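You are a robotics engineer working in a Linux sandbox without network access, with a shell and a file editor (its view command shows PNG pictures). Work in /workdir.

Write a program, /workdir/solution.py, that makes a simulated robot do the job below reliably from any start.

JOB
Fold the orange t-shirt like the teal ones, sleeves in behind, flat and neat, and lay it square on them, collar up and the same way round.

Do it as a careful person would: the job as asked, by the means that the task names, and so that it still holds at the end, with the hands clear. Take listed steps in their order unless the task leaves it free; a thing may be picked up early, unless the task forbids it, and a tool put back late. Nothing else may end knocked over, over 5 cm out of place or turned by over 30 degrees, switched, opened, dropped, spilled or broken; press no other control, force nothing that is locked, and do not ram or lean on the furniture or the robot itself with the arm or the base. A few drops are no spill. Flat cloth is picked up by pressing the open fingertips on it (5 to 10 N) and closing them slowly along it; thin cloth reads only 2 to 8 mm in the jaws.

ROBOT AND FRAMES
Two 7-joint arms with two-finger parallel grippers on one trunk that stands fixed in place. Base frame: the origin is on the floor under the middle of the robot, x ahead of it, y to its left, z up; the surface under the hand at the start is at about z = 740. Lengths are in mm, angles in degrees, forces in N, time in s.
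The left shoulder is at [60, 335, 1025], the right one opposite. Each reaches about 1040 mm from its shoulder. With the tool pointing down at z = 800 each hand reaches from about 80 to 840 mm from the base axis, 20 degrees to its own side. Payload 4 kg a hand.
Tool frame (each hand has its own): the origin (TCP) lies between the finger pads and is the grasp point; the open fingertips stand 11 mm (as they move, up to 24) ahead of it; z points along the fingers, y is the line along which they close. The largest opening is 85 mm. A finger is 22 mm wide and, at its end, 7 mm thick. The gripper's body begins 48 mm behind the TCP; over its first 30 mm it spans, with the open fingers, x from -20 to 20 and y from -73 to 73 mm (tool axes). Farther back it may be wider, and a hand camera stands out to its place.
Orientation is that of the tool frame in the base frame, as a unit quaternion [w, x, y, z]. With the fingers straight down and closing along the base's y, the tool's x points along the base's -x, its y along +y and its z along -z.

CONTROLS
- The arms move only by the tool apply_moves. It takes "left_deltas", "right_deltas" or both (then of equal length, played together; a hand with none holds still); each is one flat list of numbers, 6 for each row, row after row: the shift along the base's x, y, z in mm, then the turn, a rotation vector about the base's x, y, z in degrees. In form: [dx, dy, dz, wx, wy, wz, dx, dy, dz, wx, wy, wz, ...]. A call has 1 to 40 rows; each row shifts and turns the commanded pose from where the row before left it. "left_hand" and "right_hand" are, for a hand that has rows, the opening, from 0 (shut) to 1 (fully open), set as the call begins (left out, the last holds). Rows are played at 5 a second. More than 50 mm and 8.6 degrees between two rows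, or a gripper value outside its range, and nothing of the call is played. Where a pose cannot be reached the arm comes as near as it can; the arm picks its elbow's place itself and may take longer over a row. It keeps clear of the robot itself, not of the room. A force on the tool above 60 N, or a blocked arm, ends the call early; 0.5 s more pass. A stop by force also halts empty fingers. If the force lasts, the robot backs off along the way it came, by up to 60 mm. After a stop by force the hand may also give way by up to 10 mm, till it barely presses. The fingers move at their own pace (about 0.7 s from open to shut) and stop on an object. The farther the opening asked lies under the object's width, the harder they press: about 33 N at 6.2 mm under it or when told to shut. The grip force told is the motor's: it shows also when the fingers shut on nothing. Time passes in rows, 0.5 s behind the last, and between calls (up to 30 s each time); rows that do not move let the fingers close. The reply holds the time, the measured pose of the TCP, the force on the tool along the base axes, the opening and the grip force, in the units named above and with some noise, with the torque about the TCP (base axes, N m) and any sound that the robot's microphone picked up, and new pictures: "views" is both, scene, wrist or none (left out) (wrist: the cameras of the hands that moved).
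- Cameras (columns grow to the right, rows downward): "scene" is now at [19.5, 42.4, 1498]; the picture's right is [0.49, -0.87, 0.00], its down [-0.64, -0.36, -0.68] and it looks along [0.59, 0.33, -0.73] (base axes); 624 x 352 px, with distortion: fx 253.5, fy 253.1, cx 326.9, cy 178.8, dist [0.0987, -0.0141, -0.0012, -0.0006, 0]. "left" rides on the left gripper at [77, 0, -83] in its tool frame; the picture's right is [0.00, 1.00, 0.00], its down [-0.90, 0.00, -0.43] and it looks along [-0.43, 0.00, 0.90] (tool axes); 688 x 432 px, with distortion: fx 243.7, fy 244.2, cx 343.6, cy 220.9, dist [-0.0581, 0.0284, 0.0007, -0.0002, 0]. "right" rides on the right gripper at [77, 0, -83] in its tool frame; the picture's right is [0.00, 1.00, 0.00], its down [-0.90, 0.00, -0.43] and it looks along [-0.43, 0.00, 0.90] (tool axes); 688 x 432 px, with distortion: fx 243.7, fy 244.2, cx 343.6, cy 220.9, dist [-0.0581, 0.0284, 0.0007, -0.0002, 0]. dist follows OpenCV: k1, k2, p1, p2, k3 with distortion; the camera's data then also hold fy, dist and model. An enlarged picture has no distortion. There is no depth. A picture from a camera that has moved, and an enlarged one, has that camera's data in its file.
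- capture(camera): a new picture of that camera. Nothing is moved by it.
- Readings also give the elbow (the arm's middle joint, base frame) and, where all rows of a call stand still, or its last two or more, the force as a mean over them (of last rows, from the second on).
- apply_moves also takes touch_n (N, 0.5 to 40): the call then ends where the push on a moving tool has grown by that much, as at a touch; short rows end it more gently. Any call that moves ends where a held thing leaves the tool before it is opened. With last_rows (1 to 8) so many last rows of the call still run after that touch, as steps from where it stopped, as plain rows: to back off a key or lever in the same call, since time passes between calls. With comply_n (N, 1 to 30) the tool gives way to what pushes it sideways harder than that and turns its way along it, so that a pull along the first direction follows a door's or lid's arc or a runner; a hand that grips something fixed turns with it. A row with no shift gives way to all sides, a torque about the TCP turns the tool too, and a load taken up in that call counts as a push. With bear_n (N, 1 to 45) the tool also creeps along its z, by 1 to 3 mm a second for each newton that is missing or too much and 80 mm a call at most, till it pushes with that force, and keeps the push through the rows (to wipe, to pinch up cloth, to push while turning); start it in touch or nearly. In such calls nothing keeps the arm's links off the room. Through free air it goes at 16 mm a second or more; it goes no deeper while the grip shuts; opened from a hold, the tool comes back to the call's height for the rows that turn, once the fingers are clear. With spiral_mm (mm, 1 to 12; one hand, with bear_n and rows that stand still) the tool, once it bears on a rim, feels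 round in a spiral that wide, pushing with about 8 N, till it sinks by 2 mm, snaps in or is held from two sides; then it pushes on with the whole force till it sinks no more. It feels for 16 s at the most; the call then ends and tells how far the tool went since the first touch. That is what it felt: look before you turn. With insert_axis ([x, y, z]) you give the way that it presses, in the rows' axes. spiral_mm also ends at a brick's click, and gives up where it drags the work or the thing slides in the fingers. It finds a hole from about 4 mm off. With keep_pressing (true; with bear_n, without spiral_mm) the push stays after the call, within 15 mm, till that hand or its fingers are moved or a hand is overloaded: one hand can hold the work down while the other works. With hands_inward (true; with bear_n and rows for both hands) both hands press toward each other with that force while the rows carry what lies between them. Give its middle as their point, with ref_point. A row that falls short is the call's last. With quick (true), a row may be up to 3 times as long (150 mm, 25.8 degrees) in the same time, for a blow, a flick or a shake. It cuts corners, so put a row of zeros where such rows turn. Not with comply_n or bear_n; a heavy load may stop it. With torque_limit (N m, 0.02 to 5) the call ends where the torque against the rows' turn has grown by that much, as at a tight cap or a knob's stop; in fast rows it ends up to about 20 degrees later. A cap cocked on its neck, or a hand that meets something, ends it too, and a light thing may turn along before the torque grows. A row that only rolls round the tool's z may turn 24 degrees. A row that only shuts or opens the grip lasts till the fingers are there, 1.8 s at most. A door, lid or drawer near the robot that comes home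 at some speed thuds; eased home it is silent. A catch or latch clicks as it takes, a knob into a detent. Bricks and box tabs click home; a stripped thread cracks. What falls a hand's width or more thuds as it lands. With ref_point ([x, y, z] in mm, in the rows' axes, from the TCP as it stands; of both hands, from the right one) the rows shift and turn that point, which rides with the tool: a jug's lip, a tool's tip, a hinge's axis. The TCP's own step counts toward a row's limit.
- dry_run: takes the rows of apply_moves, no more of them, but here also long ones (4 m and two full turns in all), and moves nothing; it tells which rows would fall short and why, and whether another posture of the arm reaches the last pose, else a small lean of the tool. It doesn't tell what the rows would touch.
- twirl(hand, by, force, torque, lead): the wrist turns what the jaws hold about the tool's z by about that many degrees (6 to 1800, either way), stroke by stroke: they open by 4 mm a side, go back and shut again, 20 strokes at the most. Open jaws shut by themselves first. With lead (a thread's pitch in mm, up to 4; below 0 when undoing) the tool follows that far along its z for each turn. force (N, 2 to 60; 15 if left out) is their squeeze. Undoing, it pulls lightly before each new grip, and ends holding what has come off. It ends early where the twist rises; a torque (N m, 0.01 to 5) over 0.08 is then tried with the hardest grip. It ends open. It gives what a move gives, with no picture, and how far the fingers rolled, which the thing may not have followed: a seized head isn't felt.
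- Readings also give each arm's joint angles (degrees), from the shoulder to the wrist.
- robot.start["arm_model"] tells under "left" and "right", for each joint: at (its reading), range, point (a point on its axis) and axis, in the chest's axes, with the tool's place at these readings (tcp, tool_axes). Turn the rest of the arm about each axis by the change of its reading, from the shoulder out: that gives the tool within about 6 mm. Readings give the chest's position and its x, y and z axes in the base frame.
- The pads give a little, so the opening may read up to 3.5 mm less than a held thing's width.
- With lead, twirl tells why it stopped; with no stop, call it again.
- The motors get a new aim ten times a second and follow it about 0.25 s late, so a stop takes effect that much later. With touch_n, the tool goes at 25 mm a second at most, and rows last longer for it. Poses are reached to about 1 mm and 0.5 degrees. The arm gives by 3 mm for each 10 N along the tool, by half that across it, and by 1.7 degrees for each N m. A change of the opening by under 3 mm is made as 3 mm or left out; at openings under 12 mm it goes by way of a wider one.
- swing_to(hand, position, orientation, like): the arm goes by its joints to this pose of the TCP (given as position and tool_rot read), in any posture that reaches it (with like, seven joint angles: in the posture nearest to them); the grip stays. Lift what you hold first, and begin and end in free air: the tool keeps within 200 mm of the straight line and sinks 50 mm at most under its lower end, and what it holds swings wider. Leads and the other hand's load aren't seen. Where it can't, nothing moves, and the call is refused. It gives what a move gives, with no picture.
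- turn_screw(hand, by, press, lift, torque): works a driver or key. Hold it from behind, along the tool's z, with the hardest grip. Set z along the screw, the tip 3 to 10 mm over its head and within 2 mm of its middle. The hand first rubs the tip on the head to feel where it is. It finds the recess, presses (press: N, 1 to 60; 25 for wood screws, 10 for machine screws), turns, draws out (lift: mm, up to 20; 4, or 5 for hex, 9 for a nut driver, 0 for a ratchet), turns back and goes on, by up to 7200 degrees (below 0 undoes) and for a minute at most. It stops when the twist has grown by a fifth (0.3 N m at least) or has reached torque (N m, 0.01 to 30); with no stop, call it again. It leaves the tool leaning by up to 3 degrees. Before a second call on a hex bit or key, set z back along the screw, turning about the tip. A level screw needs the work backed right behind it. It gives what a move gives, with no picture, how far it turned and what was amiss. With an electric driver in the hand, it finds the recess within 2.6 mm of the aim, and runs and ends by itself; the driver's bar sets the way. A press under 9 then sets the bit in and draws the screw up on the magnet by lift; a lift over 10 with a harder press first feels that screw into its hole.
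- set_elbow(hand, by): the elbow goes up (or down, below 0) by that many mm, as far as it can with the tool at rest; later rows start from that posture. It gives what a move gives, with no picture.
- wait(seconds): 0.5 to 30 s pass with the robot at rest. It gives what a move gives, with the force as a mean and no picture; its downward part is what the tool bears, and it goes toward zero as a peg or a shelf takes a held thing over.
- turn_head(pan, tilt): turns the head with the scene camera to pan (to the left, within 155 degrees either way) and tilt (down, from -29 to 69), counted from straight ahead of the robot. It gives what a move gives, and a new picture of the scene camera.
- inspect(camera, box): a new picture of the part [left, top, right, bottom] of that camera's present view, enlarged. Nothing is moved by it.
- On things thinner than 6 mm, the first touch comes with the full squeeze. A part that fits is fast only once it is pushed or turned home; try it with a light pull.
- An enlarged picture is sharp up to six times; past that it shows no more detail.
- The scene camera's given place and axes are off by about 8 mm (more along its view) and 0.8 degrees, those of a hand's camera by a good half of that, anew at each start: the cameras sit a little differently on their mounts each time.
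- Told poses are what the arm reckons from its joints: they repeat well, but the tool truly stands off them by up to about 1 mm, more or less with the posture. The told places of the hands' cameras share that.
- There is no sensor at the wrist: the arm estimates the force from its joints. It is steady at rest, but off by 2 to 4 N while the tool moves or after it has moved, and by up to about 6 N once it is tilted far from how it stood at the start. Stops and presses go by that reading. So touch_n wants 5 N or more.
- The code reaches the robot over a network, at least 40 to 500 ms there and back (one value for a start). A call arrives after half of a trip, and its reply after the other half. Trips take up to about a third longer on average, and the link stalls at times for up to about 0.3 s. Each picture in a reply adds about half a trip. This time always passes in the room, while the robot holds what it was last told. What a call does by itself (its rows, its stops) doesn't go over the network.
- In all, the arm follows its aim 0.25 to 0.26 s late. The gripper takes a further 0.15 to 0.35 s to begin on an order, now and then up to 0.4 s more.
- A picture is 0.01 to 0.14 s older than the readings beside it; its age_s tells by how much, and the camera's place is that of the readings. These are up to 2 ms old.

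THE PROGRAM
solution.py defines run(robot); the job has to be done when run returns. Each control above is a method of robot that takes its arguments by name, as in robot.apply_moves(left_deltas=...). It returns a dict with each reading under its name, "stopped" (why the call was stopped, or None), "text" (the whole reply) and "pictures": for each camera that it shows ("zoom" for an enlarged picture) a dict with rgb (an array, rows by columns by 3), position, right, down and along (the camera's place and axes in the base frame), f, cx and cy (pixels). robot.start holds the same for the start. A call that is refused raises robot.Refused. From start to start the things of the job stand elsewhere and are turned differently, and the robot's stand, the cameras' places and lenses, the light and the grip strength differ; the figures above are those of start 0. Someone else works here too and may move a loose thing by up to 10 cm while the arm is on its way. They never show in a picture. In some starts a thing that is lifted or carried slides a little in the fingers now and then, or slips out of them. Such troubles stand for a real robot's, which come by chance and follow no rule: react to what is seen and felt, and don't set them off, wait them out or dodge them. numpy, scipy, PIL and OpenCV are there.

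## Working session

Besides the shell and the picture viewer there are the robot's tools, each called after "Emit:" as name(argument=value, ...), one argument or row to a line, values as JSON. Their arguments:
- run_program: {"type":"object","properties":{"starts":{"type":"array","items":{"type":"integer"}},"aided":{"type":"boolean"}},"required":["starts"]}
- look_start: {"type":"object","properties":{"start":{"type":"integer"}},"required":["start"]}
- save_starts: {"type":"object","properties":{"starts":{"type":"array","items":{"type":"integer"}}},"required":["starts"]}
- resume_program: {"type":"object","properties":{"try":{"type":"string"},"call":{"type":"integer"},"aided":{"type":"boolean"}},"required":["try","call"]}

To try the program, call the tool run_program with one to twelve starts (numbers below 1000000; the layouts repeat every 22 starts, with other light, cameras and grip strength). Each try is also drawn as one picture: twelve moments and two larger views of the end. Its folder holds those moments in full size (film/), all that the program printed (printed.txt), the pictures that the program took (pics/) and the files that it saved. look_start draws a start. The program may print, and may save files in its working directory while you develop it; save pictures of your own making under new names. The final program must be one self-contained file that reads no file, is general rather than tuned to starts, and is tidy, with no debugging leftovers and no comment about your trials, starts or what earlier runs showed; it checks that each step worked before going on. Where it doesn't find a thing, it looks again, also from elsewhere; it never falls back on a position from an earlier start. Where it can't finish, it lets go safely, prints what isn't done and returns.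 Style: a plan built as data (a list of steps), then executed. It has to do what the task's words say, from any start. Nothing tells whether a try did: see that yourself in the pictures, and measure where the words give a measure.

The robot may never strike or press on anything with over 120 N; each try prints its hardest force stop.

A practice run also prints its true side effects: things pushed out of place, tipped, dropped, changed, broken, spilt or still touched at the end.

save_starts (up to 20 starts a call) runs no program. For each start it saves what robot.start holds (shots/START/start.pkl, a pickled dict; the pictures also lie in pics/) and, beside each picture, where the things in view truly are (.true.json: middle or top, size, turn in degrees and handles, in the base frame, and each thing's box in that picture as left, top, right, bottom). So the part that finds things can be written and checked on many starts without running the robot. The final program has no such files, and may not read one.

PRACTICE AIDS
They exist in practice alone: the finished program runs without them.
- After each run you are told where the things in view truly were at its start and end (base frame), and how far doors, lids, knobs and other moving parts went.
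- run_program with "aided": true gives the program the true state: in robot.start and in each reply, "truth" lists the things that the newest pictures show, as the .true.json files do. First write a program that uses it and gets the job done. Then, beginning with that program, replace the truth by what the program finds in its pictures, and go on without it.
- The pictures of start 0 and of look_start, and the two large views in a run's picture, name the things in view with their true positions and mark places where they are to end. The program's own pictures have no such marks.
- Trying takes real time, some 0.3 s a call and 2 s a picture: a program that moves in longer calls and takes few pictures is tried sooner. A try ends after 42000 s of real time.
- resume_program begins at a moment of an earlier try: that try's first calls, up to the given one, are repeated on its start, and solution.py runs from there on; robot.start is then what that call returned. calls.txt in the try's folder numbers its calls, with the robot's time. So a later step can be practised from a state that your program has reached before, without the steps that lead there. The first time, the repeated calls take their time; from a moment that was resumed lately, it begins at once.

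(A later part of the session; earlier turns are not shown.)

```bash
cd /workdir && for k in 1 16; do grep -A8 "== shake" runs/017_start$k/log.txt | grep "^#" | head -6| sed -E 's/\[[0-9]+s /[/' | cut -c1-170; done; grep -A16 "== fold_first" runs/017_start11/log.txt | grep "^#" | sed -E 's/\[[0-9]+s /[/; s/ j3=\S+ e\S+//g' | cut -c1-170; for k in 0 1 2 3 4 5 6 9 11 13 16 20; do echo -n "$k: "; grep -A1 "mv1 bear_n" runs/017_start$k/log.txt | grep -o " w[0-9.]*\|^--" | tr -d '\nw' | sed 's/--/ |/g'; echo; done
```

```text
#103 [t=239.8] mv5 l:[380,350,300,3,0,0] F[0,3,0] w85.1 j3=-12 e-4 r:[469,-487,149,11,0,0] F[0,0,1] w84.8 j3=2 e0 
#104 [t=240.9] mv2 l:[380,351,300,3,0,0] F[1,1,0] w85.1 j3=-12 e-3 r:[469,-486,150,12,0,0] F[0,1,0] w84.8 j3=1 e-1 
#105 [t=242.9] mv3 r:[469,-486,66,12,0,0] F[0,0,1] w30.1 j3=1 e-1 
#106 [t=244.0] mv2 bear_n r:[469,-486,59,11,0,0] F[0,-1,1] w30.1 j3=1 e-1 
#107 [t=245.2] mv1 bear_n r:[469,-487,59,11,0,0] F[0,-1,1] w0.0 j3=1 e-1 
#108 [t=246.7] mv1 r:[469,-487,59,11,0,0] F[0,-2,1] w30.1 j3=1 e-1 
#105 [t=239.6] mv5 l:[380,350,300,3,0,0] F[0,1,2] w85.3 j3=-10 e-3 r:[592,-718,150,7,0,0] F[1,0,-1] w85.3 j3=-20 e-42 
#106 [t=240.6] mv2 l:[380,350,300,3,0,0] F[0,1,2] w85.3 j3=-10 e-3 r:[591,-717,149,7,0,0] F[0,0,-1] w85.3 j3=-20 e-43 
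#107 [t=242.6] mv3 r:[591,-717,67,7,0,0] F[-1,1,0] w29.9 j3=-19 e-48 
#108 [t=243.6] mv2 bear_n r:[591,-717,59,7,0,0] F[0,-1,-1] w29.9 j3=-19 e-48 
#109 [t=245.5] mv1 bear_n r:[591,-718,50,7,0,0] F[-1,0,0] w0.0 j3=-19 e-48 
#110 [t=246.9] mv1 r:[591,-717,50,7,0,0] F[-1,0,0] w29.9 j3=-19 e-48 
#55 [t=127.2] mv10 l:[704,-289,126,-17,40,-16] F[0,-2,3] w85.3 r:[327,-282,125,0,-8,0] F[0,0,0] w84.8 
#56 [t=128.2] mv2 l:[706,-294,91,-18,41,-13] F[1,-2,4] w85.3 r:[328,-283,71,0,-8,0] F[1,-1,0] w84.8 
#57 [t=130.2] mv3 l:[704,-288,9,-17,38,-12] F[0,-1,12] w38.0 r:[327,-283,5,0,-8,0] F[0,0,0] w34.8 
#58 [t=131.3] mv2 bear_n l:[704,-289,9,-18,38,-12] F[2,0,11] w37.7 r:[327,-282,2,0,-8,0] F[-1,-1,14] w35.1 
#59 [t=136.9] mv1 bear_n l:[703,-290,10,-18,38,-12] F[1,0,11] w3.1 r:[329,-282,4,0,-8,0] F[1,1,6] w3.6 
#60 [t=140.2] mv11 l:[640,-237,340,33,23,-28] F[-1,-3,1] w3.1 r:[396,-533,342,52,0,0] F[1,0,1] w3.6 
#61 [t=143.1] mv9 l:[810,-302,355,59,48,-44] F[1,-4,2] w3.1 r:[711,-671,350,76,20,-12] F[1,3,0] w3.6 
#62 [t=146.4] mv13 l:[445,-204,10,59,0,0] F[4,-2,4] w2.9 r:[345,-572,8,77,0,0] F[1,-1,0] w3.6 
#63 [t=148.5] mv1 l:[444,-203,10,59,0,0] F[1,-1,0] w26.0 r:[345,-572,7,77,0,0] F[1,0,2] w25.5 
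#64 [t=149.6] mv2 l:[444,-203,85,59,0,0] F[1,-1,1] w26.0 r:[345,-573,85,77,0,0] F[0,0,0] w25.5 
#102 [t=243.7] mv10 l:[710,-289,125,-19,41,-14] F[1,-1,2] w85.3 r:[325,-273,125,-1,-8,0] F[0,0,0] w85.3 
#103 [t=244.7] mv2 l:[711,-290,88,-19,42,-15] F[1,-1,5] w85.3 r:[325,-273,72,-1,-8,0] F[2,0,-1] w85.3 
#104 [t=246.6] mv3 l:[711,-288,9,-19,42,-14] F[0,0,8] w37.7 r:[324,-273,5,0,-8,0] F[0,2,0] w38.0 
#105 [t=247.5] mv2 bear_n l:[711,-288,9,-19,42,-14] F[0,-1,9] w37.7 r:[325,-273,2,-1,-8,0] F[0,0,10] w38.0 
#106 [t=253.1] mv1 bear_n l:[712,-289,10,-19,42,-14] F[1,0,10] w3.6 r:[326,-272,3,-1,-7,0] F[0,-1,9] w3.6 
#107 [t=255.9] mv11 l:[643,-233,340,33,23,-28] F[0,-2,2] w3.1 r:[393,-537,341,52,0,0] F[1,0,0] w3.6 
#108 [t=258.8] mv9 l:[811,-301,356,59,48,-44] F[2,-2,-1] w3.1 r:[710,-680,349,76,20,-12] F[2,2,1] w3.6 
#109 [t=262.1] mv13 l:[445,-203,10,59,0,0] F[0,-2,3] w3.1 r:[341,-582,8,77,0,0] F[0,2,2] w3.6 
#110 [t=264.0] mv1 l:[444,-203,10,59,0,0] F[0,0,0] w26.0 r:[342,-582,7,77,0,0] F[0,1,0] w26.5 
#111 [t=265.0] mv2 l:[443,-202,85,59,0,0] F[0,-1,0] w26.0 r:[341,-582,86,77,0,0] F[0,-1,-1] w26.5 
0:  4.0 3.6 4.0 3.6 | 3.3 4.3 3.3 3.6 | 2.6 4.0 38.0 | 4.0 3.6 3.6 | 3.6 4.3 3.6 4.0 | 6.9 5.9 5.9 5.3
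1:  3.5 3.5 3.2 3.5 | 3.8 5.8 3.8 3.2 | 5.1 3.2 3.5 3.2 | 3.2 3.5 3.2 3.5 | 6.1 6.7 4.8 6.4 | 0.0 30.1 | 0.0 | 0.0 30.1 | 41.9 0.0 | 0.0 30.1 | 0.0
2:  4.1 4.1 3.7 4.1 | 4.1 3.7 3.7 3.7 | 4.1 3.7 3.7 3.7 | 5.5 4.1 5.5 3.7 | 6.3 5.9 6.3 5.5 | 0.0 30.0 | 0.0 | 0.0 30.0 | 0.0
3:  2.8 3.6 2.0 3.6 | 3.1 2.8 3.1 2.8 | 3.6 3.9 3.6 3.9 | 3.1 4.8 3.1 2.8 | 3.1 3.1 3.1 3.1 | 3.9 3.1 3.6 3.1 | 4.8 5.9 4.8 5.3
4:  4.8 3.9 4.5 3.9 | 3.6 2.8 3.6 2.8 | 4.5 3.6 3.9 3.6 | 3.6 3.1 3.6 3.1 | 5.9 6.4 5.9 4.8
5:  4.0 3.6 4.0 3.6 | 6.8 4.4 3.6 4.0 | 3.6 4.0 3.2 3.6 | 3.6 4.8 3.2 4.4 | 7.6 6.8 6.4 6.0
6:  4.0 3.5 4.0 3.3 | 3.5 3.3 3.5 3.3 | 4.0 3.3 4.0 3.3 | 3.5 4.0 3.5 4.0 | 7.3 5.9 6.8 5.5 | 0.0 29.9 | 0.0 | 0.0 29.9 | 0.0
9:  6.0 3.6 5.5 3.6 | 6.7 3.1 5.5 3.1 | 4.1 5.3 4.1 3.1 | 3.6 4.1 3.6 4.1 | 7.2 7.2 6.5 6.7
11:  2.9 3.6 2.9 3.6 | 5.7 4.7 5.2 4.4 | 3.1 3.6 3.1 3.6 | 3.9 3.9 3.6 3.9 | 4.7 5.7 3.6 3.1 | 3.6 3.6 3.1 3.6 | 3.6 3.6 3.1 3.6
13:  4.4 3.3 4.4 3.3 | 6.4 3.3 3.3 3.3 | 4.0 3.5 4.0 3.5 | 3.3 4.0 3.3 4.0 | 6.4 5.3 6.4 4.8
16:  2.9 4.1 2.0 4.1 | 4.1 4.1 4.1 4.1 | 4.1 3.5 3.5 3.5 | 4.1 4.9 3.5 4.9 | 7.2 7.2 6.7 6.4 | 0.0 29.9 | 0.0 | 0.0 29.9 | 0.0
20:  1.6 3.2 0.0 3.2 | 6.4 4.4 5.2 4.4 | 4.0 4.8 3.6 4.8 | 2.8 3.6 2.4 3.6 | 3.6 84.8 3.6 | 4.8 3.6 4.4 3.6 | 4.4 3.6 4.0 3.6
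```

```bash
cd /workdir && ls && wc -l src/*
```

```text
__pycache__
old014
pics
runs
shots
solution.py
src
start0
tools
view
   91 src/a_head.py
  178 src/b_vision.py
  226 src/c_shirt.py
  361 src/d_arms.py
   93 src/e_plan.py
  149 src/f_job.py
  276 src/g_steps.py
  106 src/h_run.py
  114 src/x_dev.py
    7 src/y_exp.py
 1601 total
```

```bash
cd /workdir && cat src/a_head.py src/b_vision.py src/c_shirt.py
```

```text
"""Spread a crumpled t-shirt, fold it like those on the pile and lay it on them.

Lengths are in mm, angles in degrees, forces in N, all in the base frame.
"""
import contextlib
import functools
import itertools
from collections import Counter
from dataclasses import dataclass, field, replace
from typing import Callable

import cv2
import numpy as np
from scipy import ndimage, optimize
from scipy.spatial.distance import cdist
from scipy.spatial.transform import Rotation

TABLE_Z = 740.0
HANDS = ("left", "right")
SIDE = {"left": 1, "right": -1}
OTHER = {"left": "right", "right": "left"}


class Setback(Exception):
    """A step did not work; the plan may go back and try again."""


# ---------------------------------------------------------------- plane geometry

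def unit(angle):
    a = np.radians(angle)
    return np.stack([np.cos(a), np.sin(a)], -1)


def heading(v):
    v = np.asarray(v, float)
    return np.degrees(np.arctan2(v[..., 1], v[..., 0]))


def wrap(angle, period=360):
    return (angle + period / 2) % period - period / 2


def length(v):
    return np.linalg.norm(v, axis=-1)


def lifted(xy, height):
    """Places on the table, raised to a height over it."""
    xy = np.asarray(xy, float)
    return np.concatenate([xy, np.broadcast_to(TABLE_Z + np.asarray(height, float), xy.shape[:-1])[..., None]], -1)


@dataclass
class Frame:
    """Axes on the table: the second points along `angle`, the first to its right."""
    origin: np.ndarray
    angle: float

    def axes(self):
        return unit([self.angle - 90, self.angle])

    def world(self, points):
        return self.origin + np.asarray(points, float) @ self.axes()

    def local(self, points):
        return (np.asarray(points, float) - self.origin) @ self.axes().T


@dataclass
class Box(Frame):
    """A rectangle about its middle."""
    size: np.ndarray

    @staticmethod
    def around(points, angle=None):
        if angle is None:
            angle = cv2.minAreaRect(np.float32(points))[2]
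        frame = Frame(np.zeros(2), angle)
        low, high = frame.local(points).min(0), frame.local(points).max(0)
        return Box(frame.world((low + high) / 2), angle, high - low)

    def corners(self):
        return self.world(np.array([[-1, -1], [1, -1], [1, 1], [-1, 1]]) * self.size / 2)

    def outside(self, points):
        """How far points lie outside; below zero within."""
        over = np.abs(self.local(points)) - self.size / 2
        return length(np.maximum(over, 0)) + np.minimum(over.max(-1), 0)


# ---------------------------------------------------------------- pictures

def disc(radius):
    size = 2 * max(int(round(radius)), 1) + 1
    return cv2.getStructuringElement(cv2.MORPH_ELLIPSE, (size, size))


def morph(mask, operation, radius):
    return cv2.morphologyEx(mask.astype(np.uint8), operation, disc(radius)) > 0


def largest(mask):
    """The largest patch of a mask, with its holes filled."""
    outlines, _ = cv2.findContours(mask.astype(np.uint8), cv2.RETR_EXTERNAL, cv2.CHAIN_APPROX_NONE)
    patch = np.zeros(mask.shape, np.uint8)
    if outlines:
        cv2.drawContours(patch, [max(outlines, key=cv2.contourArea)], -1, 1, -1)
    return patch > 0


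def rim(mask):
    """The outline of a mask's largest patch, as (column, row) points."""
    outlines, _ = cv2.findContours(mask.astype(np.uint8), cv2.RETR_EXTERNAL, cv2.CHAIN_APPROX_NONE)
    return max(outlines, key=cv2.contourArea)[:, 0].astype(float) if outlines else np.zeros((0, 2))


class View:
    """A picture with its camera's place, corrected for how the camera sits on its mount."""

    def __init__(self, camera, picture, mount):
        self.camera, self.picture = camera, picture
        self.rgb = np.ascontiguousarray(picture["rgb"], np.uint8)
        self.focal = np.array([picture["f"], picture.get("fy", picture["f"])], float)
        self.centre = np.array([picture["cx"], picture["cy"]], float)
        self.dist = np.array(picture.get("dist", np.zeros(5)), float)
        self.mount(mount)

    def mount(self, offset):
        told = np.array([self.picture[k] for k in ("right", "down", "along")], float)
        self.position = np.array(self.picture["position"], float) + offset[:3] @ told
        self.axes = Rotation.from_rotvec(offset[3:], degrees=True).as_matrix() @ told

    def distort(self, flat):
        k1, k2, p1, p2, k3 = self.dist
        x, y = flat[..., 0], flat[..., 1]
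        r2 = np.minimum(x * x + y * y, 4.0)
        gain = 1 + r2 * (k1 + r2 * (k2 + r2 * k3))
        return np.stack([x * gain + 2 * p1 * x * y + p2 * (r2 + 2 * x * x),
                         y * gain + 2 * p2 * x * y + p1 * (r2 + 2 * y * y)], -1)

    def project(self, xy, z):
        seen = (np.asarray(xy) - self.position[:2]) @ self.axes[:, :2].T
        seen = seen + (np.asarray(z)[..., None] - self.position[2]) * self.axes[:, 2]
        flat = np.clip(seen[..., :2] / np.maximum(seen[..., 2:], 1e-3), -5, 5)
        return self.distort(flat) * self.focal + self.centre

    def bearings(self, pixels):
        """Sight lines through pixels, in the camera's axes."""
        aim = (np.asarray(pixels, float) - self.centre) / self.focal
        flat = aim.copy()
        for _ in range(8):
            flat += aim - self.distort(flat)
        return np.concatenate([flat, np.ones_like(flat[..., :1])], -1)

    def meet(self, bearings, z):
        rays = bearings @ self.axes
        return self.position[:2] + rays[..., :2] * (z - self.position[2]) / np.minimum(rays[..., 2:], -0.02)

    def locate(self, pixels, z):
        return self.meet(self.bearings(pixels), z)

    def sample(self, image, xy, z):
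        """An image of this view's size, read at a grid of places at height z."""
        pixels = np.float32(self.project(xy, z))
        return cv2.remap(np.float32(image), pixels[..., 0], pixels[..., 1], cv2.INTER_LINEAR)

    def clear(self):
        """The pixels that the camera's own open fingers don't hide."""
        rows, columns = np.indices(self.rgb.shape[:2])
        if self.camera == "scene":
            return rows >= 0
        x, y = np.abs(columns - self.centre[0]) / self.focal[0], (rows - self.centre[1]) / self.focal[1]
        bright = self.rgb.max(2)
        dark = morph(bright < 0.3 * np.percentile(bright, 95), cv2.MORPH_OPEN, self.focal[0] / 80)
        return ~(morph(dark & (y > 0.12) & (x < 0.45 + 1.6 * y), cv2.MORPH_DILATE, self.focal[0] / 22) | (y > 0.6))

    def colours(self):
        """Masks of the orange cloth, the teal cloth, the blue of the chest print and the bare table."""
        rgb = cv2.GaussianBlur(self.rgb, (0, 0), 0.6).astype(np.float32)
        few = rgb[::4, ::4].reshape(-1, 3)
        pale = few[few.min(1) > 0.65 * few.max(1)]
        white = np.full(3, 200.0)
        if len(pale) > 200:
            white = np.median(pale[pale[:, 1] >= np.percentile(pale[:, 1], 75)], 0) + 1
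        rgb *= white.mean() / white
        hue, saturation, value = cv2.split(cv2.cvtColor(rgb / 255, cv2.COLOR_RGB2HSV))
        lit = value > 0.06
        return {"orange": lit & (hue > 20) & (hue < 56) & (saturation > 0.47),
                "teal": lit & (hue > 160) & (hue < 202) & (saturation > 0.27),
                "blue": lit & (hue > 202) & (hue < 250) & (saturation > 0.2),
                "bare": (value > 0.4 * white.mean() / 255) & (saturation < 0.2)}


def hull(mask):
    filled = np.zeros(mask.shape, np.uint8)
    if mask.any():
        cv2.fillConvexPoly(filled, cv2.convexHull(np.argwhere(mask)[:, ::-1].astype(np.int32)), 1)
    return filled > 0


def table_outline(view):
    """The table top: the smooth, bright area that has the shirts on it."""
    grey = cv2.GaussianBlur(view.rgb.min(2).astype(np.float32), (0, 0), 1.0)
    slope = np.hypot(*np.gradient(np.log(grey + 10)))
    colours = view.colours()
    cloth = morph(colours["orange"] | colours["teal"], cv2.MORPH_OPEN, 2)
    plain = (slope < 0.03) & (grey > 0.45 * np.percentile(grey, 95))
    labels, _ = ndimage.label(morph(plain, cv2.MORPH_OPEN, 3))
    patches = [labels == k for k in 1 + np.flatnonzero(np.bincount(labels.ravel())[1:] > 6000)]
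    patches = [patch for patch in patches if (hull(patch) & cloth).sum() > 300]
    if not patches:
        return None
    top = morph(max(patches, key=lambda patch: grey[patch].mean()), cv2.MORPH_DILATE, 2)
    table = Box.around(view.locate(rim(top), TABLE_Z))
    return table if table.size.min() > 450 and table.size.max() < 2500 else None


def table_edge_points(view, table, span):
    """Sight lines to the table's four edges near where they are expected, and each one's side."""
    grey, clear = view.rgb.min(2), view.clear()
    steps = np.arange(-span - 10, span + 10.1)
    bearings, sides = [], []
    for side in range(4):
        edge = Frame(table.origin, table.angle + 90 * side)
        half, away = table.size[side % 2] / 2, table.size[1 - side % 2] / 2
        stations = np.arange(25 - half, half - 25, 20)
        places = edge.world(np.stack(np.meshgrid(stations, away + steps, indexing="ij"), -1))
        profile = view.sample(grey, places, TABLE_Z)
        fall = -ndimage.gaussian_filter1d(profile, 2.0, axis=1, order=1)
        at = 10 + fall[:, 10:-10].argmax(1)
        rows = np.arange(len(at))
        inner, outer = profile[rows, at - 9], profile[rows, at + 9]
        good = (view.sample(clear, places, TABLE_Z).min(1) > 0.99) & (outer < 0.8 * inner)
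        good &= (inner > 0.5 * np.percentile(grey, 95)) & (np.abs(profile[:, 0] - inner) < 0.15 * inner)
        bearings.append(view.bearings(view.project(places[rows, at][good], TABLE_Z)))
        sides.append(np.full(good.sum(), side))
    return np.concatenate(bearings), np.concatenate(sides)


def calibrate(views, table):
    """Fit the table's rectangle and the cameras' mounts so that all views agree on its edges."""
    cameras = ("scene",) + HANDS
    spread = np.array([[6, 6, 10, 0.6, 0.6, 0.6]] + 2 * [[3, 3, 5, 0.35, 0.35, 0.35]])
    mounts = np.zeros((3, 6))

    def unpack(x):
        for view in views:
            view.mount(x[5:].reshape(3, 6)[cameras.index(view.camera)])
        return Box(x[:2], x[2], x[3:5]), x[5:].reshape(3, 6)

    def misfit(x, edges):
        box, offsets = unpack(x)
        parts = [(offsets / spread).ravel()]
        for view, (bearings, sides) in zip(views, edges):
            points = view.meet(bearings, TABLE_Z)
            off = ((points - box.origin) * unit(box.angle + 90 * sides)).sum(1) - box.size[1 - sides % 2] / 2
            off *= 500 / np.hypot(length(points - view.position[:2]), view.position[2] - TABLE_Z)
            parts.append(0.5 * np.sign(off) * np.sqrt(np.log1p((off / 1.5) ** 2)))
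        return np.concatenate(parts)

    for span in (40, 10):
        edges = [table_edge_points(view, table, span) for view in views]
        x = np.r_[table.origin, table.angle, table.size, mounts.ravel()]
        scale = np.r_[5, 5, 0.5, 5, 5, spread.ravel()]
        table, mounts = unpack(optimize.least_squares(misfit, x, x_scale=scale, args=(edges,), max_nfev=30).x)
    return table, dict(zip(cameras, mounts))


# ---------------------------------------------------------------- the shirts
# The spread shirt's own frame has its origin in the middle of the hem and points to the collar.

HALF_SHIRT = np.array([(156, 0), (157, 264), (200, 254), (244, 336), (133, 394), (53, 438), (20, 428)], float)
SHIRT = np.vstack([HALF_SHIRT, HALF_SHIRT[::-1] * [-1, 1]])
HEM, CUFF = HALF_SHIRT[0], HALF_SHIRT[3]
CORNER_PAIRS = {"hem": [HEM * [-1, 1], HEM], "cuffs": [CUFF * [-1, 1], CUFF],
                "left side": [HEM * [-1, 1], CUFF * [-1, 1]], "right side": [HEM, CUFF]}
PRINT = Box(np.array([0.0, 298.0]), 90, np.array([90.0, 62.0]))
LONGEST = 520  # the greatest distance between two points of the shirt
COLLAR_RISE = 6  # how far the collar of a folded shirt stands above its chest
CELL = 2.0


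def along_outline(corners, step):
    """Evenly spaced points round a closed outline."""
    ring = np.vstack([corners, corners[:1]])
    run = np.r_[0, np.cumsum(length(np.diff(ring, axis=0)))]
    at = np.arange(0, run[-1], step)
    return np.c_[np.interp(at, run, ring[:, 0]), np.interp(at, run, ring[:, 1])]


@dataclass
class Tip:
    """A corner of an outline; `cover` is the share of a small disc round it that is cloth."""
    place: np.ndarray
    inward: float
    cover: float


class Sighting:
    """A map, as from straight above, of the cloth of one colour in a view."""

    def __init__(self, view, colour, near, z, table, reach=440):
        steps = np.arange(-reach, reach, CELL)
        self.view, self.colour, self.z, self.corner = view, colour, z, np.asarray(near, float) - reach
        self.places = near + np.stack(np.meshgrid(steps, steps), -1)
        colours = view.colours()
        layers = view.sample(np.dstack([colours[colour], colours["blue"], view.clear()]), self.places, z) > 0.5
        self.seen = layers[..., 2]
        plain = morph(layers[..., 0] & self.seen & (table.outside(self.places) < 20), cv2.MORPH_OPEN, 1)
        check = morph(morph(layers[..., 1] & self.seen, cv2.MORPH_OPEN, 1), cv2.MORPH_CLOSE, 8)
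        self.mask = largest(plain | morph(plain | check, cv2.MORPH_CLOSE, 8) & morph(check, cv2.MORPH_DILATE, 14)
                            & hull(largest(morph(plain, cv2.MORPH_CLOSE, 8))))
        self.area = self.mask.sum() * CELL ** 2
        if self.area < 1500:
            raise Setback(f"the {colour} cloth is not in view")
        self.centre = self.places[self.mask].mean(0)
        self.print = self.places[check & self.mask]
        outline = ndimage.gaussian_filter1d(self.corner + CELL * rim(self.mask), 1.0, axis=0, mode="wrap")
        self.outline = along_outline(outline, 3)
        self.open_edge = self.read(morph(self.seen, cv2.MORPH_ERODE, 3), self.outline) > 0.5

    def read(self, layer, points):
        cells = (np.asarray(points, float) - self.corner) / CELL
        return ndimage.map_coordinates(np.asarray(layer, float), [cells[..., 1], cells[..., 0]], order=1, mode="nearest")

    def edge(self, start, direction, inset=0):
        """The place on a ray that lies `inset` short of where the ray leaves the cloth."""
        steps = np.arange(-40, 480.0)
        within = np.flatnonzero(self.read(self.mask, start + steps[:, None] * unit(direction)) > 0.5)
        if not len(within):
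            raise Setback("the cloth's edge is not where it should be")
        return start + (steps[within[-1]] - inset) * unit(direction)

    def tips(self, bluntest=0.43, radius=36):
        kernel = np.float32(disc(radius / CELL))
        offsets = np.indices(kernel.shape)[::-1] - len(kernel) // 2
        cover, *pull = (self.read(cv2.filter2D(np.float32(self.mask), -1, np.float32(k / kernel.sum())), self.outline)
                        for k in (kernel, *(kernel * offsets)))
        sharp = (cover == ndimage.minimum_filter1d(cover, 25, mode="wrap")) & (cover < bluntest) & self.open_edge
        tips = [Tip(self.outline[k], float(heading([pull[0][k], pull[1][k]])), cover[k]) for k in np.flatnonzero(sharp)]
        return sorted(tips, key=lambda tip: tip.cover)

    def drift(self, views):
        """The shift and the turn of the cloth since, going by newer views that may show only parts of it."""
        layers = []
        for view in views:
            colours = view.colours()
            layers.append(view.sample(np.dstack([colours[self.colour], colours["bare"] & view.clear()]),
                                      self.places[::2, ::2], self.z) > 0.5)
        cloth, bare = np.any(layers, 0).transpose(2, 0, 1)
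        evidence, pivot = np.pad(np.float32(cloth & ~bare) - bare, 32), (self.centre - self.corner) / (2 * CELL)
        turns, steps = np.arange(-45, 46, 3.0), 2 * CELL * np.arange(-32, 33)
        shifts = np.stack(np.meshgrid(steps, steps), -1)
        scores = np.array([cv2.matchTemplate(evidence, cv2.warpAffine(
            np.float32(self.mask[::2, ::2]), cv2.getRotationMatrix2D(pivot, -turn, 1), cloth.shape), cv2.TM_CCORR)
            - 2 * length(shifts) - 4 * abs(turn) for turn in turns])
        turn, row, column = np.unravel_index(scores.argmax(), scores.shape)
        return shifts[row, column], turns[turn]


def distance_beyond(mask):
    return CELL * (ndimage.distance_transform_edt(~mask) - ndimage.distance_transform_edt(mask))


def drawn(outline, cell, cells):
    """A mask of an outline, with the origin in its middle."""
    return cv2.fillPoly(np.zeros((cells, cells), np.uint8), [np.int32(np.round(outline / cell + cells // 2))], 1)


BEYOND_SHIRT = distance_beyond(drawn(SHIRT, CELL, 600) > 0)


@dataclass
class Lie:
    """How the shirt lies: spread in `frame`, with whatever reaches past `crease` folded back."""
    frame: Frame
    crease: Frame
    misfit: float = 0.0

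    def mirrored(self, points):
        return self.crease.world(self.crease.local(points) * [1, -1])

    def place(self, points):
        local = self.crease.local(self.frame.world(points))
        return self.crease.world(np.stack([local[..., 0], np.abs(local[..., 1])], -1))

    def beyond_layers(self, points):
        """How far points lie outside each of the two layers."""
        cells = self.frame.local(np.stack([points, self.mirrored(points)])) / CELL + len(BEYOND_SHIRT) // 2
        return ndimage.map_coordinates(BEYOND_SHIRT, [cells[..., 1], cells[..., 0]], order=1, mode="nearest")

    def doubled(self, point):
        """Whether other cloth lies on or under this point of the shirt."""
        place = self.place(point)
        return self.beyond_layers(place[None]).max() < 5 and self.crease.local(place)[1] > 35


def straight_edges(outline, count=4):
    """Frames, pointing inward, on the lines that an outline touches over the longest stretches."""
    angles = np.arange(0, 360, 3.0)
    depth = outline @ unit(angles).T
    touching = np.exp((depth.min(0) - depth) / 12).sum(0)
    peaks = np.flatnonzero(touching == ndimage.maximum_filter1d(touching, 11, mode="wrap"))
    return [Frame(outline[depth[:, k].argmin()], angles[k]) for k in peaks[np.argsort(-touching[peaks])[:count]]]


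@functools.lru_cache(maxsize=1)
def fit_shirt(sighting):
    """Explain what is seen as the shirt lying open or folded once along one of its straight edges."""
    seen, beyond_seen, shirt = sighting.outline[::4], distance_beyond(sighting.mask), along_outline(SHIRT, 18)
    printed = sighting.print[::len(sighting.print) // 12 + 1]
    middle = np.array([0, 230])

    def lie(x):
        return Lie(Frame(x[:2] - middle[1] * unit(x[2]), wrap(x[2])), Frame(sighting.centre - x[3] * unit(x[4]), x[4]))

    def misfit(x):
        trial = lie(x)
        off_print = PRINT.outside(trial.frame.local(np.stack([printed, trial.mirrored(printed)]))).min(0)
        off = np.r_[np.maximum(trial.beyond_layers(seen).min(0), -trial.crease.local(seen)[:, 1]),
                    -np.maximum(sighting.read(beyond_seen, trial.place(shirt)), 0), np.maximum(off_print, 0)]
        return np.where(off > 0, 1.4, -0.8) * np.sqrt(np.log1p((off / 12) ** 2) / len(seen))

    steps = 8.0 * np.arange(-70, 70)
    grid, fits = sighting.centre + np.stack(np.meshgrid(steps, steps), -1), []
    for crease in [*straight_edges(sighting.outline), Frame(sighting.centre - [900, 0], 0)]:
        unfolded = np.maximum(*(sighting.read(sighting.mask, g) for g in (grid, Lie(None, crease).mirrored(grid))))
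        guesses = []
        for angle in range(0, 360, 10):
            shape = np.float32(drawn(Frame(0, angle).world(SHIRT - middle), 8, 73))
            place = grid.reshape(-1, 2)[cv2.filter2D(unfolded, -1, shape, borderType=cv2.BORDER_CONSTANT).argmax()]
            guesses.append(np.r_[place, angle, crease.local(sighting.centre)[1], crease.angle])
        guesses.sort(key=lambda x: (misfit(x) ** 2).sum())
        fits += [optimize.least_squares(misfit, x, x_scale=[4, 4, 1, 4, 1], max_nfev=15) for x in guesses[:7]]
    best = min(fits, key=lambda fit: fit.cost)
    found = replace(lie(best.x), misfit=2 * best.cost)
    if found.crease.local(best.x[:2])[1] < 0:
        hem, centre = found.mirrored(found.frame.world([(0, 0), middle]))
        found.frame = Frame(hem, float(heading(centre - hem)))
    return found


def free_pairs(sighting):
    """The pairs of the shirt's corners that show as tips of the outline, with no other cloth on or under them."""
    if sighting.area < 65000 or fit_shirt(sighting).misfit > 1:
        return {}
    lie, tips = fit_shirt(sighting), sighting.tips(0.48)

    def tip_at(corner):
        place, (reach, cover) = lie.place(corner), (80, 0.48) if corner[1] > 0 else (40, 0.385)
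        near = [tip for tip in tips if length(tip.place - place) < reach and tip.cover < cover]
        return None if lie.doubled(corner) else min(near, key=lambda tip: length(tip.place - place), default=None)

    pairs = {name: [tip_at(corner) for corner in corners] for name, corners in CORNER_PAIRS.items()}
    return {name: pair for name, pair in pairs.items() if all(pair)}


def face_down(sighting):
    """Whether the chest lies open to view and yet shows no print."""
    lie = fit_shirt(sighting)
    in_view = lie.crease.local(lie.frame.world(PRINT.origin))[1] > 35 and not lie.doubled(PRINT.origin)
    return bool(in_view and len(sighting.print) < 100)


def match_outline(sighting, outline):
    """The frame in which an outline of the shirt, print up, covers the cloth, and how far the cloth departs from it.

    Open sleeves may be tucked in, so cloth that is missing there doesn't count.
    """
    points, beyond = along_outline(outline, 8), distance_beyond(sighting.mask)
    chest = sighting.print.mean(0)
    angle = 90 + heading(chest - sighting.outline.mean(0)) - heading(PRINT.origin - points.mean(0))
    points = points[(np.abs(points[:, 0]) < 115) | (points[:, 1] < 200)]

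    def gaps(x):
        return sighting.read(beyond, Frame(x[:2], x[2]).world(points - PRINT.origin))

    x = optimize.least_squares(gaps, np.r_[chest, angle], x_scale=[4, 4, 1], loss="soft_l1", f_scale=4).x
    frame = Frame(Frame(x[:2], x[2]).world(-PRINT.origin), float(wrap(x[2])))
    within = [cv2.pointPolygonTest(np.float32(outline), point, True) for point in frame.local(sighting.outline)]
    return frame, max(gaps(x).max(), -min(within))


def pile_box(sighting):
    """The pile's rectangle, pointing to the collar: the print lies toward the other end."""
    box = Box.around(sighting.outline)
    angle = box.angle + (90 if box.size[0] > box.size[1] else 0)
    if len(sighting.print) < 200 or not sighting.open_edge.all():
        raise Setback("the pile is not in full view")
    if (sighting.print.mean(0) - box.origin) @ unit(angle) > 0:
        angle += 180
    return Box.around(sighting.outline, wrap(angle))
```

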